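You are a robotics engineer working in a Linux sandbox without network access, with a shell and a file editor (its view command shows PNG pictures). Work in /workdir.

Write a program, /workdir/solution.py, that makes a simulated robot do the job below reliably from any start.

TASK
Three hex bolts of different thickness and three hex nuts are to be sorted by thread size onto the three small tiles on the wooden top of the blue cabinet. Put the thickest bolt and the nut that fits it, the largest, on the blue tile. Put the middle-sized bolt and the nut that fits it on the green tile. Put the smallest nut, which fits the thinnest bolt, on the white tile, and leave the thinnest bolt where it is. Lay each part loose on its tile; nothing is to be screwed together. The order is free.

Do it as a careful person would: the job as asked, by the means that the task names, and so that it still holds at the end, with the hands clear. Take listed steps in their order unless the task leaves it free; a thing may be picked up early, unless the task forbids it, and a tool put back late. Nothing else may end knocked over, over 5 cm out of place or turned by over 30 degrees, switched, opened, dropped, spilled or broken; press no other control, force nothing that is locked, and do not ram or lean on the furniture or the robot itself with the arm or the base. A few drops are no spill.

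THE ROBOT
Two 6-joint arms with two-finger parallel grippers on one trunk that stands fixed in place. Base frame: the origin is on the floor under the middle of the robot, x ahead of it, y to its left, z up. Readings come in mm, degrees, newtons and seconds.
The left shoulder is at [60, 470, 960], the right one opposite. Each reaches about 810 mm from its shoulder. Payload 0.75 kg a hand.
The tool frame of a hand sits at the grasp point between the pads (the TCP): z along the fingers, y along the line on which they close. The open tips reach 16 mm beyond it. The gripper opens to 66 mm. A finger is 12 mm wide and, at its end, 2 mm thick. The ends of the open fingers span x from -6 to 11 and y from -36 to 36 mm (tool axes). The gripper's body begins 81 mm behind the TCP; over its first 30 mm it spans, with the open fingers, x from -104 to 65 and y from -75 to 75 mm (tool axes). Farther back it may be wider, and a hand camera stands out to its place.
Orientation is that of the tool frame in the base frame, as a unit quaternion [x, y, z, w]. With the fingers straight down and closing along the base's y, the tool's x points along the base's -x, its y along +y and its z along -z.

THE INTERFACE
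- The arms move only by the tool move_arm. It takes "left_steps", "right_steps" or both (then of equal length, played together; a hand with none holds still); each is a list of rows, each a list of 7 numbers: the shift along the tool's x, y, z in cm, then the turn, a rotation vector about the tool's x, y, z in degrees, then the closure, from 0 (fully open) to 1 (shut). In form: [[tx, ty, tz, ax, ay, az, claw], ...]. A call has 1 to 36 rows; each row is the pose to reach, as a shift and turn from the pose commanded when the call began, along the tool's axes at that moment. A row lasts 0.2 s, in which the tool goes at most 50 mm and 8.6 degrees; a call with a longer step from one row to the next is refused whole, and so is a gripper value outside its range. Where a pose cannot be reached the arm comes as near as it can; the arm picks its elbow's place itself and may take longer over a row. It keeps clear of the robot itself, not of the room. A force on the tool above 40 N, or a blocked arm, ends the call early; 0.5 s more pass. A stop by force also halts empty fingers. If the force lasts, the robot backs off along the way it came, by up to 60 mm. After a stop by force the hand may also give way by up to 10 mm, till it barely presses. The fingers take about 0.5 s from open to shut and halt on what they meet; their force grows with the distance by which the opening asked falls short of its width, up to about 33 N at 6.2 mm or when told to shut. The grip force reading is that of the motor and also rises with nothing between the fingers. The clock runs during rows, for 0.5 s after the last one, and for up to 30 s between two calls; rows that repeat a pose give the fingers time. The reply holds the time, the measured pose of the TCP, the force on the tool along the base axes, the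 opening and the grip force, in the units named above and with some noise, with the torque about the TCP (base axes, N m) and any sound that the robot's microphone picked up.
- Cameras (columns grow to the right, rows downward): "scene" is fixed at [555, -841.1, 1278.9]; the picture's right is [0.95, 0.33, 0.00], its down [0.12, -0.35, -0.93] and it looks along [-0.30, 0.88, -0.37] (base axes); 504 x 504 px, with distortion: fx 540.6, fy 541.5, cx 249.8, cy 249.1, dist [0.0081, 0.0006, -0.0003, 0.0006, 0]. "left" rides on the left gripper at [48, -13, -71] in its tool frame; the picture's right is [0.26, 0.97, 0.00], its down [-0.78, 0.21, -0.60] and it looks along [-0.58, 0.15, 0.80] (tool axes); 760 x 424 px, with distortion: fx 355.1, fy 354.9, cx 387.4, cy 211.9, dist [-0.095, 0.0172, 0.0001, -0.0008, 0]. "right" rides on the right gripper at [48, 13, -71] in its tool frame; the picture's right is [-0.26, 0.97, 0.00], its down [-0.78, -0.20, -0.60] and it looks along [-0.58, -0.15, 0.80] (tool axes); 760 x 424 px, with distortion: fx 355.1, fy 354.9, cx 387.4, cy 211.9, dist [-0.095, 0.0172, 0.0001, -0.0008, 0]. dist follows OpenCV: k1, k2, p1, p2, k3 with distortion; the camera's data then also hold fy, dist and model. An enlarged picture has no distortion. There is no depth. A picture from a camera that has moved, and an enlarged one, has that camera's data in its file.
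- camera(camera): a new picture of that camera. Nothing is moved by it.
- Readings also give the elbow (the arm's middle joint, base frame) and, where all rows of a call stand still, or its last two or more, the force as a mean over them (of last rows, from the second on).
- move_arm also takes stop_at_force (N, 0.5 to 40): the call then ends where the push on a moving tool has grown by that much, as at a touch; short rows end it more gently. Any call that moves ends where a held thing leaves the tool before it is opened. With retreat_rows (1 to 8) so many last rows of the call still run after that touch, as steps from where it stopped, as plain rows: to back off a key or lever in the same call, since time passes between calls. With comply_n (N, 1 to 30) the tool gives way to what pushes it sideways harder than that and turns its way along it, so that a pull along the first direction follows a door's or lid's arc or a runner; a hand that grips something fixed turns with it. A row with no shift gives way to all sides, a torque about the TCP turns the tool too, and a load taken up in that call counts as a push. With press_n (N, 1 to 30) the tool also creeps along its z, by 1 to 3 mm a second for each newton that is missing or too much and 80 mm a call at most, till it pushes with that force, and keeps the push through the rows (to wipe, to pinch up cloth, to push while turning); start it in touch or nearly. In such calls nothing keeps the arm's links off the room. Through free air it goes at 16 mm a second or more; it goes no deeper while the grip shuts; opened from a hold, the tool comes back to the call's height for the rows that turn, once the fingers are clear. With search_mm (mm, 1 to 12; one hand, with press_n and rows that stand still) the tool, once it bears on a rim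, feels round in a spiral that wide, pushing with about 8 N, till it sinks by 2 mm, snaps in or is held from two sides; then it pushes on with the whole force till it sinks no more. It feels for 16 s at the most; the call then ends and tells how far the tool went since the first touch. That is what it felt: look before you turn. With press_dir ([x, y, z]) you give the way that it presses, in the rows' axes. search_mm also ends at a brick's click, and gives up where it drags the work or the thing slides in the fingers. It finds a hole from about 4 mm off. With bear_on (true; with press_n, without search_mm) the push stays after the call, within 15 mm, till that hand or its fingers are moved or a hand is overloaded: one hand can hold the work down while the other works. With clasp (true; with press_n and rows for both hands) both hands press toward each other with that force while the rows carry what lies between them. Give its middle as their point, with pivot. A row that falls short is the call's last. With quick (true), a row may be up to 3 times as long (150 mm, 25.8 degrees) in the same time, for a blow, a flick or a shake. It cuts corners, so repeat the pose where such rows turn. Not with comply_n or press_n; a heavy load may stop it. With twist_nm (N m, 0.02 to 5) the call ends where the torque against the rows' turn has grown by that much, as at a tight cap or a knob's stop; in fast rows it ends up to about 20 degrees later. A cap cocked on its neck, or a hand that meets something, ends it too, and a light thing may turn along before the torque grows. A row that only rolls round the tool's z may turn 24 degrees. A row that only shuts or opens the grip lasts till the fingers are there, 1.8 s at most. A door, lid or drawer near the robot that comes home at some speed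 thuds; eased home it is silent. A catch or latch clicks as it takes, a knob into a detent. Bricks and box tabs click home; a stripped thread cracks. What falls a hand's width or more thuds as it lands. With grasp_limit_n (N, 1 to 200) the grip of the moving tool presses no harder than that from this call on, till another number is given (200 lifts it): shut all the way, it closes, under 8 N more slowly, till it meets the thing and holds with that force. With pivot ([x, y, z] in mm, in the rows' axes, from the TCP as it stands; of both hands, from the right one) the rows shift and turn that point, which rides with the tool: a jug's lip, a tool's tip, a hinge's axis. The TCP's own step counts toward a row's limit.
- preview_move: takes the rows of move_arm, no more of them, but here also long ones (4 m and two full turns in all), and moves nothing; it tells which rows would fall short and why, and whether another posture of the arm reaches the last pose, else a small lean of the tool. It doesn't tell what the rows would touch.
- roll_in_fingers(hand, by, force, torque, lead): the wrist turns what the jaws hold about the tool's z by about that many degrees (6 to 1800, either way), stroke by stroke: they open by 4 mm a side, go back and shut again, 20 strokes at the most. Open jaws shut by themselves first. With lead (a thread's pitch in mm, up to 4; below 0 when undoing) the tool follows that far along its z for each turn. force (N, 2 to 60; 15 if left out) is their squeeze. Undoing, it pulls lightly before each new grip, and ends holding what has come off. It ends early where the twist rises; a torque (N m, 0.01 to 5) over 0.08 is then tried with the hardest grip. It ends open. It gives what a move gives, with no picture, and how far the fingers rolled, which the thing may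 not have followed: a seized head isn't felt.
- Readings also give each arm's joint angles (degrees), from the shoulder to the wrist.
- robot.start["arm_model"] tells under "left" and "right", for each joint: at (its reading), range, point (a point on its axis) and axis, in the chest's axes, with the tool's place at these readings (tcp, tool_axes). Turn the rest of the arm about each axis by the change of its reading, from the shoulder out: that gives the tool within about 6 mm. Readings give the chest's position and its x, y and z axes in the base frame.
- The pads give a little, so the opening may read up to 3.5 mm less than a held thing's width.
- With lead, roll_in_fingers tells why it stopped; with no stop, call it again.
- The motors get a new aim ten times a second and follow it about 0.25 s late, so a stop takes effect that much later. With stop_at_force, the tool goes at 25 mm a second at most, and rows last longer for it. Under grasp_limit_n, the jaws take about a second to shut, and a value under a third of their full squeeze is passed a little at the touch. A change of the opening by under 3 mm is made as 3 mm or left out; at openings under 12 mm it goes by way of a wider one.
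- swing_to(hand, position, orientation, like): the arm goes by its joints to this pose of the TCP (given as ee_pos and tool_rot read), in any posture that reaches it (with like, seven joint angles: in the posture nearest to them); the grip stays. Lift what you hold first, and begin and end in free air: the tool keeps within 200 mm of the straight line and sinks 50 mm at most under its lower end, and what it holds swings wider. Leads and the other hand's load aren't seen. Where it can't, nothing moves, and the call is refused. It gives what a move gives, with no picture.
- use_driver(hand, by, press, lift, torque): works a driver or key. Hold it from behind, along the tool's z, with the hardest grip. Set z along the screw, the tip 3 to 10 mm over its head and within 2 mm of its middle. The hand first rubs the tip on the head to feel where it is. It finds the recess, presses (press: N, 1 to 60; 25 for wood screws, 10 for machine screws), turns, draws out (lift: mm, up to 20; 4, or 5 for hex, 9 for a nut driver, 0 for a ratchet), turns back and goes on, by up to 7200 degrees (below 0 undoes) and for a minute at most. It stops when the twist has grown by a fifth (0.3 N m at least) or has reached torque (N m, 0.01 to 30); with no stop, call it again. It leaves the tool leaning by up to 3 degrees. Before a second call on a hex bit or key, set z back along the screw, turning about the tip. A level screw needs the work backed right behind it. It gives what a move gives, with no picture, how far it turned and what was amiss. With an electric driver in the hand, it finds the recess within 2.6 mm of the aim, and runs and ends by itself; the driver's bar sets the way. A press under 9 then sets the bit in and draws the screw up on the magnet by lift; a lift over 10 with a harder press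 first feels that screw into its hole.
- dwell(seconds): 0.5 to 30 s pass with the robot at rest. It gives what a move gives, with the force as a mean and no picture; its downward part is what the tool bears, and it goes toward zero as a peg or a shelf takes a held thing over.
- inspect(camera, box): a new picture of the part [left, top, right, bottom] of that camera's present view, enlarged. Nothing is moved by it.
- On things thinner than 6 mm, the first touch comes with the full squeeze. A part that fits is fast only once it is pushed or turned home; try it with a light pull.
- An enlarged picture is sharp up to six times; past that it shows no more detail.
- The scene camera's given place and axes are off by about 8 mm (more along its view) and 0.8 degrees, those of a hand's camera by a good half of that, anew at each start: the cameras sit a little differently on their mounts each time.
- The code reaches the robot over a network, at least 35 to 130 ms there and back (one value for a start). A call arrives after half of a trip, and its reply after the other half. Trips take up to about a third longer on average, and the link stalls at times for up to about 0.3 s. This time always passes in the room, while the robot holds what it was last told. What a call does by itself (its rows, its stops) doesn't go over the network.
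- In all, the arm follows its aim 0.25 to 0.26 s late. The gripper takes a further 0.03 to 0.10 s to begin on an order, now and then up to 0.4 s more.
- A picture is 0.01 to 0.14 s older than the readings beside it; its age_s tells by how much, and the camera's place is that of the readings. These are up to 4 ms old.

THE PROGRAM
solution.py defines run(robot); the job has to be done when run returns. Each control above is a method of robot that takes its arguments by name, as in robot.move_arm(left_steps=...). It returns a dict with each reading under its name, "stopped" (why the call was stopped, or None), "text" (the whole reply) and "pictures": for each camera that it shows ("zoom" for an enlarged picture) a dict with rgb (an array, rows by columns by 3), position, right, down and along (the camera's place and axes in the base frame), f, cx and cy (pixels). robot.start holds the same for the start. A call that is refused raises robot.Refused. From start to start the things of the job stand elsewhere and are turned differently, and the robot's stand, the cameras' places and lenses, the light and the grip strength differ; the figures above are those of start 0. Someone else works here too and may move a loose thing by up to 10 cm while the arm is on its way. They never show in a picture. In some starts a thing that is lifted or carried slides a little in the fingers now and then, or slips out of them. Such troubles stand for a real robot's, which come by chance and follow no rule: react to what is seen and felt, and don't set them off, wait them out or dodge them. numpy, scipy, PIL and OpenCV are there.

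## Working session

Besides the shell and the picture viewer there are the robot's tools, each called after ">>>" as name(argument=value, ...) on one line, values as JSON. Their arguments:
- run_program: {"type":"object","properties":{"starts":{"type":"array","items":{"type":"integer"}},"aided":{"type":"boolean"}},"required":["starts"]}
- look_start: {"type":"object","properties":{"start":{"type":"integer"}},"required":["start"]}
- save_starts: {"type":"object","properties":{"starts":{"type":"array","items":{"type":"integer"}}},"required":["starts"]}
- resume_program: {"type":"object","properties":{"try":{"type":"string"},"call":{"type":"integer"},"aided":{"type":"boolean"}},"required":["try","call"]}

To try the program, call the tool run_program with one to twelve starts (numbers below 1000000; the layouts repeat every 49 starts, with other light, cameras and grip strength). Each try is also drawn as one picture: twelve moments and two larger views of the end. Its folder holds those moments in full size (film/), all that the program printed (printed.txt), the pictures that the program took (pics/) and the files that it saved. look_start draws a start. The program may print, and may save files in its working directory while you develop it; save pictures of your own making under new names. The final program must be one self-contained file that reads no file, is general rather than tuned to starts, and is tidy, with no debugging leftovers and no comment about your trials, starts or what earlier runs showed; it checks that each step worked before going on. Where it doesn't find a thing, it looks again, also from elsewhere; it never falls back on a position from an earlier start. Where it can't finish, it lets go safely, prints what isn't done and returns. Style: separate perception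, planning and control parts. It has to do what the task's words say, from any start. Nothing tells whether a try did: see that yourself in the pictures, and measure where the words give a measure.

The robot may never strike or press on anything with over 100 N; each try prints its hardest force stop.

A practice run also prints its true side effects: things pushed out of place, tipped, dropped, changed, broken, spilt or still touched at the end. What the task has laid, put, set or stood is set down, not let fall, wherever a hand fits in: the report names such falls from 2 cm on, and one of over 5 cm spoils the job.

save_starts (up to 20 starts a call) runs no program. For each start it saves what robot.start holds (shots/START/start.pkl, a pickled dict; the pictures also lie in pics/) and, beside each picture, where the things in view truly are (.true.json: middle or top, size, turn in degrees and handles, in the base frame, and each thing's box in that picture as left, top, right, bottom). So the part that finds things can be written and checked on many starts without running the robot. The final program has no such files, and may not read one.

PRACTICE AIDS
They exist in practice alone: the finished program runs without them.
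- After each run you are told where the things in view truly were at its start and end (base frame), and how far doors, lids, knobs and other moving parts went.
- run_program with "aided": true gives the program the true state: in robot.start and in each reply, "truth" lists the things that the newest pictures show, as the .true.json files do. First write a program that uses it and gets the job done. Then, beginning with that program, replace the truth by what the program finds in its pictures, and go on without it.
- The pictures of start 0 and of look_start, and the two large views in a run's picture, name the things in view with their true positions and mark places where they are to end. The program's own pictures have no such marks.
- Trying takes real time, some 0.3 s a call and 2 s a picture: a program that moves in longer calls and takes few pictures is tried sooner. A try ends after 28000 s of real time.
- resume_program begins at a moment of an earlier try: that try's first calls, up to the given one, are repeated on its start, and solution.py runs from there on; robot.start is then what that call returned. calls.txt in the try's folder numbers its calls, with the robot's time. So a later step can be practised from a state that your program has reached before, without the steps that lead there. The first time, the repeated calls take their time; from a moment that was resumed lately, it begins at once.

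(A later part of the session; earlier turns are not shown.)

View /workdir/runs/023_start28/film.png

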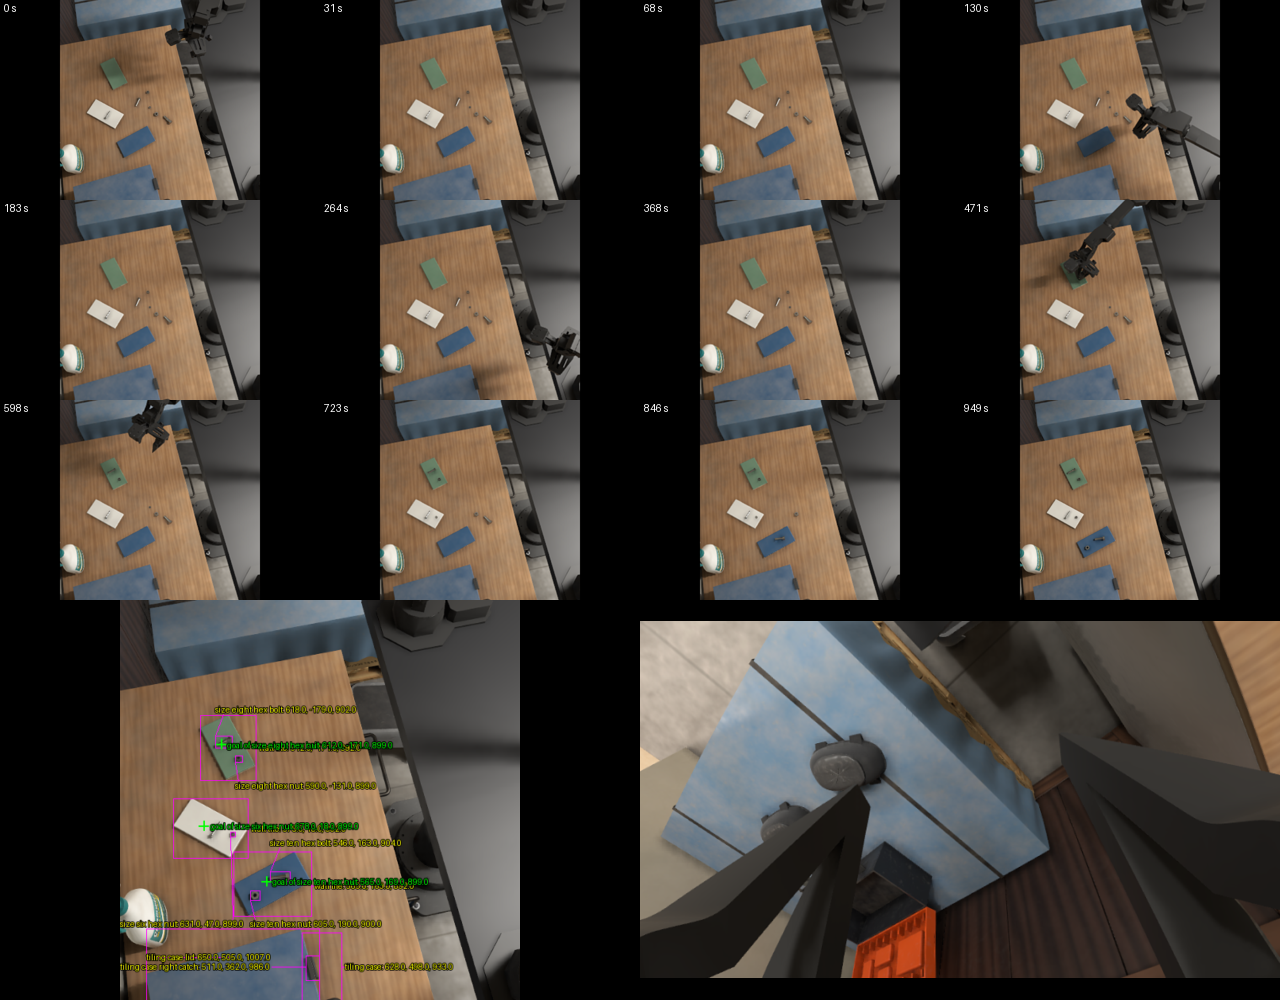

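>>> run_program(starts=[32,33,34,35,36,37,38,39,40,41,42,43])

```text
start 32: the program ran to its end; ended at 1329 s after 693 calls; force stops 0; side effects: none; picture: runs/024_start32/film.png
truly, at the start (base frame, mm): size ten hex bolt middle [309.0, 298.0, 896.0], turned 146.0 degrees; wall tile middle [438.0, 207.0, 892.0], turned 41.0 degrees; size ten hex nut middle [313.0, 135.0, 892.0], turned 151.0 degrees; size eight hex bolt middle [282.0, -25.0, 894.0], turned 173.0 degrees; wall tile middle [410.0, -100.0, 892.0], turned -22.0 degrees; size eight hex nut middle [263.0, -58.0, 891.0], turned 145.0 degrees; size six hex nut middle [269.0, 68.0, 891.0], turned 28.0 degrees; wall tile middle [401.0, 53.0, 892.0], turned -172.0 degrees; size six hex bolt middle [386.0, 51.0, 901.0], turned 98.0 degrees; tiling case right catch middle [295.0, 412.0, 986.0], turned to 0.0 degrees (shut 0.0, open 100.0); spray bottle trigger middle [606.0, 287.0, 1113.0], turned to -0.0 degrees (shut 0.0, open 20.0); top blue drawer middle [448.0, -27.0, 741.0], slid to 0.0 (shut 0.0, open 425.0); spray bottle middle [606.0, 251.0, 1023.0], turned -90.0 degrees; tiling case lid middle [434.0, 555.0, 1007.0], turned to -0.0 degrees (shut 0.0, open 100.0); tiling case middle [412.0, 548.0, 933.0], turned -86.0 degrees
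truly, at the end (base frame, mm): size ten hex bolt middle [309.0, 298.0, 896.0], turned 146.0 degrees; wall tile middle [438.0, 207.0, 892.0], turned 41.0 degrees; size ten hex nut middle [432.0, 202.0, 900.0], turned 177.0 degrees; size eight hex bolt middle [389.0, -90.0, 902.0], turned 170.0 degrees; wall tile middle [410.0, -100.0, 892.0], turned -22.0 degrees; size eight hex nut middle [450.0, -115.0, 899.0], turned 147.0 degrees; size six hex nut middle [431.0, 65.0, 899.0], turned 43.0 degrees; wall tile middle [401.0, 53.0, 892.0], turned -172.0 degrees; tiling case right catch middle [322.0, 405.0, 986.0], turned to 0.0 degrees (shut 0.0, open 100.0); tiling case lid middle [451.0, 557.0, 1007.0], turned to -0.0 degrees (shut 0.0, open 100.0); tiling case middle [430.0, 549.0, 933.0], turned -82.0 degrees
truly, parts that move: tiling case right catch turns from 0 (shut) to 100 (open) degrees: 0 at the start, 0 to 0 on the way, 0 at the end; spray bottle trigger turns from 0 (shut) to 20 (open) degrees: -0 at the start, -0 to -0 on the way, -0 at the end; top blue drawer slides from 0 (shut) to 425 (open) mm: 0 at the start, 0 to 0 on the way, 0 at the end; tiling case lid turns from 0 (shut) to 100 (open) degrees: -0 at the start, -0 to -0 on the way, -0 at the end; middle blue drawer slides from 0 (shut) to 425 (open) mm: 0 at the start, 0 to 0 on the way, 0 at the end
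M10 bolt: the fingers meet something too early; looking again.
M10 bolt: the fingers meet something too early; looking again.
M10 bolt: the fingers meet something too early; looking again.
M10 bolt: the fingers meet something too early; looking again.
M10 bolt: the fingers meet something too early; looking again.
M10 bolt: the fingers meet something too early; looking again.
M10 bolt: the fingers meet something too early; looking again.
Not done: the M10 bolt is not seen on the blue tile.

start 33: the program ran to its end; ended at 387 s after 204 calls; force stops 0; side effects: none; picture: runs/024_start33/film.png
truly, at the start (base frame, mm): size ten hex bolt middle [384.0, 251.0, 896.0], turned 178.0 degrees; wall tile middle [496.0, 289.0, 892.0], turned 91.0 degrees; size ten hex nut middle [368.0, 204.0, 892.0], turned 88.0 degrees; size eight hex bolt middle [361.0, 73.0, 894.0], turned 87.0 degrees; wall tile middle [404.0, -123.0, 892.0], turned -164.0 degrees; size eight hex nut middle [270.0, 11.0, 891.0], turned 125.0 degrees; size six hex nut middle [299.0, 99.0, 891.0], turned -167.0 degrees; wall tile middle [479.0, 98.0, 892.0], turned 75.0 degrees; tiling case right catch middle [389.0, 497.0, 986.0], turned to 0.0 degrees (shut 0.0, open 100.0); size six hex bolt middle [483.0, 113.0, 901.0], turned -15.0 degrees; top blue drawer middle [448.0, -27.0, 741.0], slid to 0.0 (shut 0.0, open 425.0); spray bottle trigger middle [700.0, 371.0, 1113.0], turned to -0.0 degrees (shut 0.0, open 20.0); spray bottle middle [700.0, 335.0, 1023.0], turned -90.0 degrees; tiling case lid middle [528.0, 640.0, 1007.0], turned to -0.0 degrees (shut 0.0, open 100.0)
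truly, at the end (base frame, mm): size ten hex bolt middle [496.0, 281.0, 904.0], turned 97.0 degrees; wall tile middle [494.0, 289.0, 892.0], turned 91.0 degrees; size ten hex nut middle [484.0, 334.0, 900.0], turned 71.0 degrees; size eight hex bolt middle [428.0, -116.0, 902.0], turned 33.0 degrees; wall tile middle [404.0, -123.0, 892.0], turned -164.0 degrees; size eight hex nut middle [357.0, -134.0, 899.0], turned 111.0 degrees; size six hex nut middle [472.0, 69.0, 899.0], turned -135.0 degrees; wall tile middle [479.0, 98.0, 892.0], turned 75.0 degrees; tiling case right catch middle [389.0, 497.0, 986.0], turned to 0.0 degrees (shut 0.0, open 100.0); tiling case lid middle [528.0, 640.0, 1007.0], turned to -0.0 degrees (shut 0.0, open 100.0)
truly, parts that move: tiling case right catch turns from 0 (shut) to 100 (open) degrees: 0 at the start, 0 to 0 on the way, 0 at the end; top blue drawer slides from 0 (shut) to 425 (open) mm: 0 at the start, 0 to 0 on the way, 0 at the end; spray bottle trigger turns from 0 (shut) to 20 (open) degrees: -0 at the start, -0 to -0 on the way, -0 at the end; tiling case lid turns from 0 (shut) to 100 (open) degrees: -0 at the start, -0 to -0 on the way, -0 at the end; tiling case left catch turns from 0 (shut) to 100 (open) degrees: 0 at the start, 0 to 0 on the way, 0 at the end; middle blue drawer slides from 0 (shut) to 425 (open) mm: 0 at the start, 0 to 0 on the way, 0 at the end

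start 34: the program ran to its end; ended at 635 s after 292 calls; force stops 0; side effects: none; picture: runs/024_start34/film.png
truly, at the start (base frame, mm): size ten hex bolt middle [320.0, 122.0, 896.0], turned -105.0 degrees; wall tile middle [492.0, 165.0, 892.0], turned 178.0 degrees; size ten hex nut middle [335.0, 52.0, 892.0], turned 129.0 degrees; size eight hex bolt middle [334.0, -73.0, 894.0], turned 110.0 degrees; wall tile middle [544.0, -188.0, 892.0], turned 58.0 degrees; size eight hex nut middle [380.0, -122.0, 891.0], turned 83.0 degrees; size six hex nut middle [283.0, -20.0, 891.0], turned -149.0 degrees; wall tile middle [424.0, 29.0, 892.0], turned -82.0 degrees; size six hex bolt middle [426.0, 14.0, 901.0], turned -172.0 degrees; tiling case right catch middle [389.0, 363.0, 986.0], turned to 0.0 degrees (shut 0.0, open 100.0); top blue drawer middle [448.0, 23.0, 741.0], slid to 0.0 (shut 0.0, open 425.0)
truly, at the end (base frame, mm): size ten hex bolt middle [462.0, 167.0, 904.0], turned -51.0 degrees; wall tile middle [492.0, 165.0, 892.0], turned 178.0 degrees; size ten hex nut middle [527.0, 160.0, 900.0], turned -167.0 degrees; size eight hex bolt middle [541.0, -196.0, 902.0], turned 42.0 degrees; wall tile middle [544.0, -188.0, 892.0], turned 58.0 degrees; size eight hex nut middle [558.0, -150.0, 899.0], turned 75.0 degrees; size six hex nut middle [418.0, 62.0, 899.0], turned -63.0 degrees; wall tile middle [424.0, 29.0, 892.0], turned -82.0 degrees; tiling case right catch middle [389.0, 363.0, 986.0], turned to 0.0 degrees (shut 0.0, open 100.0); size six hex bolt middle [427.0, 14.0, 901.0], turned -172.0 degrees; tiling case lid middle [528.0, 506.0, 1007.0], turned to -0.0 degrees (shut 0.0, open 100.0)
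truly, parts that move: tiling case right catch turns from 0 (shut) to 100 (open) degrees: 0 at the start, 0 to 0 on the way, 0 at the end; top blue drawer slides from 0 (shut) to 425 (open) mm: 0 at the start, 0 to 0 on the way, 0 at the end; tiling case lid turns from 0 (shut) to 100 (open) degrees: -0 at the start, -0 to -0 on the way, -0 at the end; middle blue drawer slides from 0 (shut) to 425 (open) mm: 0 at the start, 0 to 0 on the way, 0 at the end

start 35: the program ran to its end; ended at 393 s after 207 calls; force stops 0; side effects: none; picture: runs/024_start35/film.png
truly, at the start (base frame, mm): size ten hex bolt middle [346.0, 389.0, 896.0], turned -57.0 degrees; wall tile middle [540.0, 436.0, 892.0], turned 36.0 degrees; size ten hex nut middle [410.0, 341.0, 892.0], turned -96.0 degrees; size eight hex bolt middle [458.0, 176.0, 894.0], turned -62.0 degrees; wall tile middle [531.0, 1.0, 892.0], turned 31.0 degrees; size eight hex nut middle [415.0, 56.0, 891.0], turned -64.0 degrees; size six hex nut middle [390.0, 232.0, 891.0], turned -118.0 degrees; wall tile middle [567.0, 216.0, 892.0], turned -43.0 degrees; tiling case right catch middle [389.0, 597.0, 986.0], turned to 0.0 degrees (shut 0.0, open 100.0); size six hex bolt middle [578.0, 206.0, 901.0], turned -133.0 degrees; spray bottle middle [700.0, 436.0, 1023.0], turned -90.0 degrees; tiling case lid middle [528.0, 740.0, 1007.0], turned to -0.0 degrees (shut 0.0, open 100.0); tiling case middle [506.0, 733.0, 933.0], turned -86.0 degrees
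truly, at the end (base frame, mm): size ten hex bolt middle [521.0, 427.0, 904.0], turned 29.0 degrees; wall tile middle [535.0, 438.0, 892.0], turned 36.0 degrees; size ten hex nut middle [570.0, 466.0, 900.0], turned 152.0 degrees; size eight hex bolt middle [494.0, -18.0, 902.0], turned -48.0 degrees; wall tile middle [531.0, 1.0, 892.0], turned 31.0 degrees; size eight hex nut middle [540.0, 7.0, 899.0], turned -73.0 degrees; size six hex nut middle [529.0, 238.0, 899.0], turned -131.0 degrees; wall tile middle [567.0, 216.0, 892.0], turned -43.0 degrees; tiling case right catch middle [389.0, 597.0, 986.0], turned to 0.0 degrees (shut 0.0, open 100.0); tiling case lid middle [528.0, 740.0, 1007.0], turned to -0.0 degrees (shut 0.0, open 100.0); tiling case middle [506.0, 733.0, 933.0], turned -86.0 degrees
truly, parts that move: tiling case right catch turns from 0 (shut) to 100 (open) degrees: 0 at the start, 0 to 0 on the way, 0 at the end; tiling case lid turns from 0 (shut) to 100 (open) degrees: -0 at the start, -0 to -0 on the way, -0 at the end; top blue drawer slides from 0 (shut) to 425 (open) mm: 0 at the start, 0 to 0 on the way, 0 at the end

start 36: the program ran to its end; ended at 887 s after 444 calls; force stops 0; side effects: none; picture: runs/024_start36/film.png
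truly, at the start (base frame, mm): size ten hex bolt middle [330.0, 155.0, 896.0], turned 43.0 degrees; wall tile middle [555.0, 208.0, 892.0], turned -76.0 degrees; size ten hex nut middle [390.0, 81.0, 892.0], turned 81.0 degrees; size eight hex bolt middle [531.0, -50.0, 894.0], turned -180.0 degrees; wall tile middle [656.0, -127.0, 892.0], turned 146.0 degrees; size eight hex nut middle [467.0, -200.0, 891.0], turned -126.0 degrees; size six hex nut middle [402.0, -2.0, 891.0], turned 128.0 degrees; wall tile middle [594.0, 42.0, 892.0], turned 28.0 degrees; top blue drawer middle [448.0, -27.0, 741.0], slid to 0.0 (shut 0.0, open 425.0); size six hex bolt middle [607.0, 49.0, 901.0], turned -62.0 degrees; tiling case right catch middle [501.0, 412.0, 986.0], turned to 0.0 degrees (shut 0.0, open 100.0)
truly, at the end (base frame, mm): size ten hex bolt middle [555.0, 207.0, 904.0], turned -56.0 degrees; wall tile middle [555.0, 208.0, 892.0], turned -76.0 degrees; size ten hex nut middle [534.0, 249.0, 900.0], turned 143.0 degrees; size eight hex bolt middle [630.0, -106.0, 902.0], turned -164.0 degrees; wall tile middle [656.0, -127.0, 892.0], turned 146.0 degrees; size eight hex nut middle [658.0, -140.0, 899.0], turned -121.0 degrees; size six hex nut middle [555.0, 23.0, 899.0], turned 171.0 degrees; wall tile middle [594.0, 42.0, 892.0], turned 28.0 degrees; tiling case right catch middle [501.0, 412.0, 986.0], turned to 0.0 degrees (shut 0.0, open 100.0); tiling case lid middle [640.0, 555.0, 1007.0], turned to -0.0 degrees (shut 0.0, open 100.0); tiling case middle [618.0, 548.0, 933.0], turned -86.0 degrees
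truly, parts that move: top blue drawer slides from 0 (shut) to 425 (open) mm: 0 at the start, 0 to 0 on the way, 0 at the end; tiling case right catch turns from 0 (shut) to 100 (open) degrees: 0 at the start, 0 to 0 on the way, 0 at the end; tiling case left catch turns from 0 (shut) to 100 (open) degrees: 0 at the start, 0 to 0 on the way, 0 at the end; tiling case lid turns from 0 (shut) to 100 (open) degrees: -0 at the start, -0 to -0 on the way, -0 at the end; spray bottle trigger turns from 0 (shut) to 20 (open) degrees: -0 at the start, -0 to -0 on the way, -0 at the end; middle blue drawer slides from 0 (shut) to 425 (open) mm: 0 at the start, 0 to 0 on the way, 0 at the end
M10 nut: it lies well off its charted place; looking again.

start 37: the program ran to its end; ended at 395 s after 203 calls; force stops 0; side effects: none; picture: runs/024_start37/film.png
truly, at the start (base frame, mm): size ten hex bolt middle [291.0, 107.0, 896.0], turned -23.0 degrees; wall tile middle [471.0, 209.0, 892.0], turned -75.0 degrees; size ten hex nut middle [257.0, 63.0, 892.0], turned 22.0 degrees; size eight hex bolt middle [295.0, -81.0, 894.0], turned -147.0 degrees; wall tile middle [519.0, -204.0, 892.0], turned -175.0 degrees; size eight hex nut middle [307.0, -131.0, 891.0], turned -179.0 degrees; size six hex nut middle [318.0, 13.0, 891.0], turned 54.0 degrees; wall tile middle [444.0, 5.0, 892.0], turned 109.0 degrees; size six hex bolt middle [439.0, 19.0, 901.0], turned 19.0 degrees; tiling case right catch middle [389.0, 383.0, 986.0], turned to 0.0 degrees (shut 0.0, open 100.0); top blue drawer middle [448.0, 23.0, 741.0], slid to 0.0 (shut 0.0, open 425.0); spray bottle middle [700.0, 220.0, 1023.0], turned -90.0 degrees
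truly, at the end (base frame, mm): size ten hex bolt middle [472.0, 213.0, 904.0], turned -64.0 degrees; wall tile middle [471.0, 209.0, 892.0], turned -75.0 degrees; size ten hex nut middle [474.0, 166.0, 900.0], turned 8.0 degrees; size eight hex bolt middle [495.0, -205.0, 902.0], turned -173.0 degrees; wall tile middle [519.0, -204.0, 892.0], turned -175.0 degrees; size eight hex nut middle [551.0, -201.0, 899.0], turned 169.0 degrees; size six hex nut middle [459.0, -33.0, 899.0], turned 21.0 degrees; wall tile middle [444.0, 5.0, 892.0], turned 109.0 degrees; tiling case left catch middle [371.0, 638.0, 986.0], turned to 0.0 degrees (shut 0.0, open 100.0); tiling case right catch middle [389.0, 383.0, 986.0], turned to 0.0 degrees (shut 0.0, open 100.0); tiling case lid middle [528.0, 526.0, 1007.0], turned to -0.0 degrees (shut 0.0, open 100.0); tiling case middle [506.0, 519.0, 933.0], turned -86.0 degrees
truly, parts that move: tiling case right catch turns from 0 (shut) to 100 (open) degrees: 0 at the start, 0 to 0 on the way, 0 at the end; top blue drawer slides from 0 (shut) to 425 (open) mm: 0 at the start, 0 to 0 on the way, 0 at the end; tiling case left catch turns from 0 (shut) to 100 (open) degrees: 0 at the start, 0 to 0 on the way, 0 at the end; tiling case lid turns from 0 (shut) to 100 (open) degrees: -0 at the start, -0 to -0 on the way, -0 at the end; middle blue drawer slides from 0 (shut) to 425 (open) mm: 0 at the start, 0 to 0 on the way, 0 at the end

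start 38: the program ran to its end; ended at 410 s after 194 calls; force stops 0; side effects: none; picture: runs/024_start38/film.png
truly, at the start (base frame, mm): size ten hex bolt middle [349.0, 275.0, 896.0], turned -108.0 degrees; wall tile middle [466.0, 341.0, 892.0], turned -19.0 degrees; size ten hex nut middle [294.0, 232.0, 892.0], turned 113.0 degrees; size eight hex bolt middle [289.0, 103.0, 894.0], turned 142.0 degrees; wall tile middle [506.0, -27.0, 892.0], turned 164.0 degrees; size eight hex nut middle [365.0, -9.0, 891.0], turned -88.0 degrees; size six hex nut middle [378.0, 135.0, 891.0], turned -59.0 degrees; wall tile middle [483.0, 212.0, 892.0], turned 179.0 degrees; size six hex bolt middle [468.0, 212.0, 901.0], turned 89.0 degrees; tiling case right catch middle [389.0, 568.0, 986.0], turned to 0.0 degrees (shut 0.0, open 100.0); spray bottle middle [700.0, 406.0, 1023.0], turned -90.0 degrees
truly, at the end (base frame, mm): size ten hex bolt middle [461.0, 342.0, 904.0], turned -21.0 degrees; wall tile middle [466.0, 341.0, 892.0], turned -19.0 degrees; size ten hex nut middle [506.0, 327.0, 900.0], turned 161.0 degrees; size eight hex bolt middle [477.0, -20.0, 902.0], turned 130.0 degrees; wall tile middle [506.0, -27.0, 892.0], turned 164.0 degrees; size eight hex nut middle [533.0, -43.0, 899.0], turned -106.0 degrees; size six hex nut middle [516.0, 210.0, 899.0], turned -62.0 degrees; wall tile middle [483.0, 212.0, 892.0], turned 179.0 degrees; tiling case right catch middle [389.0, 568.0, 986.0], turned to 0.0 degrees (shut 0.0, open 100.0); tiling case lid middle [528.0, 711.0, 1007.0], turned to -0.0 degrees (shut 0.0, open 100.0); tiling case middle [506.0, 704.0, 933.0], turned -86.0 degrees
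truly, parts that move: tiling case right catch turns from 0 (shut) to 100 (open) degrees: 0 at the start, 0 to 0 on the way, 0 at the end; tiling case lid turns from 0 (shut) to 100 (open) degrees: -0 at the start, -0 to -0 on the way, -0 at the end; top blue drawer slides from 0 (shut) to 425 (open) mm: 0 at the start, 0 to 0 on the way, 0 at the end

start 39: the program ran to its end; ended at 399 s after 194 calls; force stops 0; side effects: none; picture: runs/024_start39/film.png
truly, at the start (base frame, mm): size ten hex bolt middle [380.0, 92.0, 896.0], turned 97.0 degrees; wall tile middle [537.0, 160.0, 892.0], turned 177.0 degrees; size ten hex nut middle [317.0, 55.0, 892.0], turned 133.0 degrees; size eight hex bolt middle [347.0, -86.0, 894.0], turned 73.0 degrees; wall tile middle [519.0, -230.0, 892.0], turned 111.0 degrees; size eight hex nut middle [310.0, -155.0, 891.0], turned 117.0 degrees; size six hex nut middle [367.0, -36.0, 891.0], turned -61.0 degrees; wall tile middle [501.0, -40.0, 892.0], turned 88.0 degrees; tiling case right catch middle [439.0, 306.0, 986.0], turned to 0.0 degrees (shut 0.0, open 100.0); size six hex bolt middle [501.0, -25.0, 901.0], turned -2.0 degrees; top blue drawer middle [498.0, -27.0, 741.0], slid to 0.0 (shut 0.0, open 425.0)
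truly, at the end (base frame, mm): size ten hex bolt middle [504.0, 152.0, 904.0], turned 174.0 degrees; wall tile middle [537.0, 160.0, 892.0], turned 177.0 degrees; size ten hex nut middle [567.0, 146.0, 900.0], turned -138.0 degrees; size eight hex bolt middle [518.0, -228.0, 902.0], turned 87.0 degrees; wall tile middle [517.0, -230.0, 892.0], turned 112.0 degrees; size eight hex nut middle [528.0, -284.0, 899.0], turned 110.0 degrees; size six hex nut middle [497.0, -83.0, 899.0], turned -51.0 degrees; wall tile middle [501.0, -40.0, 892.0], turned 88.0 degrees; tiling case right catch middle [439.0, 306.0, 986.0], turned to 0.0 degrees (shut 0.0, open 100.0); tiling case lid middle [578.0, 449.0, 1007.0], turned to -0.0 degrees (shut 0.0, open 100.0); tiling case middle [556.0, 442.0, 933.0], turned -86.0 degrees
truly, parts that move: tiling case right catch turns from 0 (shut) to 100 (open) degrees: 0 at the start, 0 to 0 on the way, 0 at the end; top blue drawer slides from 0 (shut) to 425 (open) mm: 0 at the start, 0 to 0 on the way, 0 at the end; tiling case left catch turns from 0 (shut) to 100 (open) degrees: 0 at the start, 0 to 0 on the way, 0 at the end; tiling case lid turns from 0 (shut) to 100 (open) degrees: -0 at the start, -0 to -0 on the way, -0 at the end; middle blue drawer slides from 0 (shut) to 425 (open) mm: 0 at the start, 0 to 0 on the way, 0 at the end

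start 40: the program ran to its end; ended at 387 s after 209 calls; force stops 0; side effects: none; picture: runs/024_start40/film.png
truly, at the start (base frame, mm): size ten hex bolt middle [345.0, 342.0, 896.0], turned -142.0 degrees; wall tile middle [550.0, 319.0, 892.0], turned 95.0 degrees; size ten hex nut middle [441.0, 237.0, 892.0], turned -134.0 degrees; size eight hex bolt middle [397.0, 93.0, 894.0], turned 162.0 degrees; wall tile middle [471.0, -68.0, 892.0], turned -135.0 degrees; size eight hex nut middle [398.0, 39.0, 891.0], turned -94.0 degrees; size six hex nut middle [298.0, 165.0, 891.0], turned 176.0 degrees; wall tile middle [520.0, 127.0, 892.0], turned -50.0 degrees; tiling case right catch middle [389.0, 500.0, 986.0], turned to 0.0 degrees (shut 0.0, open 100.0); size six hex bolt middle [530.0, 116.0, 901.0], turned -140.0 degrees; spray bottle middle [700.0, 339.0, 1023.0], turned -90.0 degrees; tiling case lid middle [528.0, 643.0, 1007.0], turned to -0.0 degrees (shut 0.0, open 100.0); tiling case middle [506.0, 636.0, 933.0], turned -86.0 degrees; top blue drawer middle [448.0, -27.0, 741.0], slid to 0.0 (shut 0.0, open 425.0)
truly, at the end (base frame, mm): size ten hex bolt middle [551.0, 333.0, 904.0], turned -74.0 degrees; wall tile middle [550.0, 319.0, 892.0], turned 95.0 degrees; size ten hex nut middle [556.0, 274.0, 900.0], turned -169.0 degrees; size eight hex bolt middle [505.0, -38.0, 902.0], turned 133.0 degrees; wall tile middle [471.0, -68.0, 892.0], turned -135.0 degrees; size eight hex nut middle [445.0, -93.0, 899.0], turned -106.0 degrees; size six hex nut middle [500.0, 153.0, 899.0], turned 177.0 degrees; wall tile middle [519.0, 126.0, 892.0], turned -50.0 degrees; tiling case right catch middle [389.0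, 500.0, 986.0], turned to 0.0 degrees (shut 0.0, open 100.0); tiling case lid middle [528.0, 643.0, 1007.0], turned to -0.0 degrees (shut 0.0, open 100.0); tiling case middle [506.0, 636.0, 933.0], turned -86.0 degrees
truly, parts that move: tiling case right catch turns from 0 (shut) to 100 (open) degrees: 0 at the start, 0 to 0 on the way, 0 at the end; tiling case lid turns from 0 (shut) to 100 (open) degrees: -0 at the start, -0 to -0 on the way, -0 at the end; top blue drawer slides from 0 (shut) to 425 (open) mm: 0 at the start, 0 to 0 on the way, 0 at the end; middle blue drawer slides from 0 (shut) to 425 (open) mm: 0 at the start, 0 to 0 on the way, 0 at the end

start 41: the program ran to its end; ended at 482 s after 233 calls; force stops 0; side effects: none; picture: runs/024_start41/film.png
truly, at the start (base frame, mm): size ten hex bolt middle [347.0, -22.0, 896.0], turned 170.0 degrees; wall tile middle [476.0, 59.0, 892.0], turned -25.0 degrees; size ten hex nut middle [409.0, -53.0, 892.0], turned -112.0 degrees; size eight hex bolt middle [344.0, -183.0, 894.0], turned 127.0 degrees; wall tile middle [460.0, -297.0, 892.0], turned 0.0 degrees; size eight hex nut middle [307.0, -297.0, 891.0], turned 56.0 degrees; size six hex nut middle [284.0, -158.0, 891.0], turned -40.0 degrees; wall tile middle [512.0, -149.0, 892.0], turned -133.0 degrees; tiling case right catch middle [389.0, 225.0, 986.0], turned to 0.0 degrees (shut 0.0, open 100.0); size six hex bolt middle [502.0, -160.0, 901.0], turned 137.0 degrees; top blue drawer middle [448.0, -27.0, 741.0], slid to 0.0 (shut 0.0, open 425.0); spray bottle middle [700.0, 63.0, 1023.0], turned -90.0 degrees; tiling case lid middle [528.0, 368.0, 1007.0], turned to -0.0 degrees (shut 0.0, open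 100.0)
truly, at the end (base frame, mm): size ten hex bolt middle [486.0, 56.0, 904.0], turned -178.0 degrees; wall tile middle [476.0, 59.0, 892.0], turned -25.0 degrees; size ten hex nut middle [432.0, 79.0, 900.0], turned -95.0 degrees; size eight hex bolt middle [479.0, -296.0, 902.0], turned -172.0 degrees; wall tile middle [460.0, -297.0, 892.0], turned 0.0 degrees; size eight hex nut middle [423.0, -298.0, 899.0], turned 42.0 degrees; size six hex nut middle [482.0, -181.0, 899.0], turned -12.0 degrees; wall tile middle [512.0, -149.0, 892.0], turned -133.0 degrees; tiling case lid middle [528.0, 368.0, 1007.0], turned to -0.0 degrees (shut 0.0, open 100.0); tiling case right catch middle [389.0, 225.0, 986.0], turned to 0.0 degrees (shut 0.0, open 100.0); tiling case middle [506.0, 361.0, 933.0], turned -86.0 degrees
truly, parts that move: tiling case right catch turns from 0 (shut) to 100 (open) degrees: 0 at the start, 0 to 0 on the way, 0 at the end; top blue drawer slides from 0 (shut) to 425 (open) mm: 0 at the start, 0 to 0 on the way, 0 at the end; tiling case lid turns from 0 (shut) to 100 (open) degrees: -0 at the start, -0 to -0 on the way, -0 at the end
M10 bolt: the hand's camera does not see it there; looking again.
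M10 nut: it lies well off its charted place; looking again.
M8 bolt: it lies well off its charted place; looking again.

start 42: the program ran to its end; ended at 466 s after 245 calls; force stops 0; side effects: none; picture: runs/024_start42/film.png
truly, at the start (base frame, mm): size ten hex bolt middle [349.0, 241.0, 896.0], turned -23.0 degrees; wall tile middle [487.0, 205.0, 892.0], turned 11.0 degrees; size ten hex nut middle [304.0, 151.0, 892.0], turned 4.0 degrees; size eight hex bolt middle [369.0, -60.0, 894.0], turned 97.0 degrees; wall tile middle [519.0, -128.0, 892.0], turned 108.0 degrees; size eight hex nut middle [333.0, -116.0, 891.0], turned -17.0 degrees; size six hex nut middle [307.0, 51.0, 891.0], turned -51.0 degrees; wall tile middle [425.0, 55.0, 892.0], turned -90.0 degrees; size six hex bolt middle [425.0, 40.0, 901.0], turned 180.0 degrees; tiling case right catch middle [402.0, 412.0, 986.0], turned to 0.0 degrees (shut 0.0, open 100.0); top blue drawer middle [498.0, -27.0, 741.0], slid to 0.0 (shut 0.0, open 425.0)
truly, at the end (base frame, mm): size ten hex bolt middle [465.0, 199.0, 904.0], turned -2.0 degrees; wall tile middle [488.0, 205.0, 892.0], turned 11.0 degrees; size ten hex nut middle [531.0, 215.0, 900.0], turned -41.0 degrees; size eight hex bolt middle [530.0, -172.0, 902.0], turned 20.0 degrees; wall tile middle [519.0, -128.0, 892.0], turned 108.0 degrees; size eight hex nut middle [519.0, -125.0, 899.0], turned -52.0 degrees; size six hex nut middle [425.0, 84.0, 899.0], turned -15.0 degrees; wall tile middle [425.0, 55.0, 892.0], turned -90.0 degrees; tiling case right catch middle [402.0, 412.0, 986.0], turned to 0.0 degrees (shut 0.0, open 100.0); tiling case lid middle [541.0, 555.0, 1007.0], turned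 to -0.0 degrees (shut 0.0, open 100.0); tiling case middle [519.0, 548.0, 933.0], turned -86.0 degrees
truly, parts that move: tiling case right catch turns from 0 (shut) to 100 (open) degrees: 0 at the start, 0 to 0 on the way, 0 at the end; top blue drawer slides from 0 (shut) to 425 (open) mm: 0 at the start, 0 to 0 on the way, 0 at the end; tiling case lid turns from 0 (shut) to 100 (open) degrees: -0 at the start, -0 to -0 on the way, -0 at the end; middle blue drawer slides from 0 (shut) to 425 (open) mm: 0 at the start, 0 to 0 on the way, 0 at the end

start 43: the program ran to its end; ended at 377 s after 201 calls; force stops 0; side effects: none; picture: runs/024_start43/film.png
truly, at the start (base frame, mm): size ten hex bolt middle [289.0, 48.0, 896.0], turned 157.0 degrees; wall tile middle [460.0, 33.0, 892.0], turned 0.0 degrees; size ten hex nut middle [259.0, -41.0, 892.0], turned 101.0 degrees; size eight hex bolt middle [345.0, -166.0, 894.0], turned -30.0 degrees; wall tile middle [518.0, -246.0, 892.0], turned -3.0 degrees; size eight hex nut middle [299.0, -211.0, 891.0], turned 46.0 degrees; size six hex nut middle [348.0, -58.0, 891.0], turned 56.0 degrees; wall tile middle [476.0, -107.0, 892.0], turned 109.0 degrees; tiling case right catch middle [389.0, 235.0, 986.0], turned to 0.0 degrees (shut 0.0, open 100.0); size six hex bolt middle [471.0, -93.0, 901.0], turned 19.0 degrees; top blue drawer middle [448.0, -27.0, 741.0], slid to 0.0 (shut 0.0, open 425.0); tiling case lid middle [528.0, 378.0, 1007.0], turned to -0.0 degrees (shut 0.0, open 100.0); spray bottle middle [700.0, 72.0, 1023.0], turned -90.0 degrees; tiling case middle [506.0, 371.0, 933.0], turned -86.0 degrees
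truly, at the end (base frame, mm): size ten hex bolt middle [422.0, 33.0, 904.0], turned 150.0 degrees; wall tile middle [460.0, 33.0, 892.0], turned 0.0 degrees; size ten hex nut middle [478.0, 34.0, 900.0], turned 106.0 degrees; size eight hex bolt middle [492.0, -246.0, 902.0], turned 10.0 degrees; wall tile middle [518.0, -247.0, 892.0], turned -3.0 degrees; size eight hex nut middle [549.0, -249.0, 899.0], turned -23.0 degrees; size six hex nut middle [486.0, -137.0, 899.0], turned 22.0 degrees; wall tile middle [476.0, -107.0, 892.0], turned 109.0 degrees; tiling case lid middle [528.0, 378.0, 1007.0], turned to -0.0 degrees (shut 0.0, open 100.0); tiling case right catch middle [389.0, 235.0, 986.0], turned to 0.0 degrees (shut 0.0, open 100.0); tiling case middle [506.0, 371.0, 933.0], turned -86.0 degrees
truly, parts that move: tiling case right catch turns from 0 (shut) to 100 (open) degrees: 0 at the start, 0 to 0 on the way, 0 at the end; top blue drawer slides from 0 (shut) to 425 (open) mm: 0 at the start, 0 to 0 on the way, 0 at the end; tiling case lid turns from 0 (shut) to 100 (open) degrees: -0 at the start, -0 to -0 on the way, -0 at the end; middle blue drawer slides from 0 (shut) to 425 (open) mm: 0 at the start, 0 to 0 on the way, 0 at the end
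```

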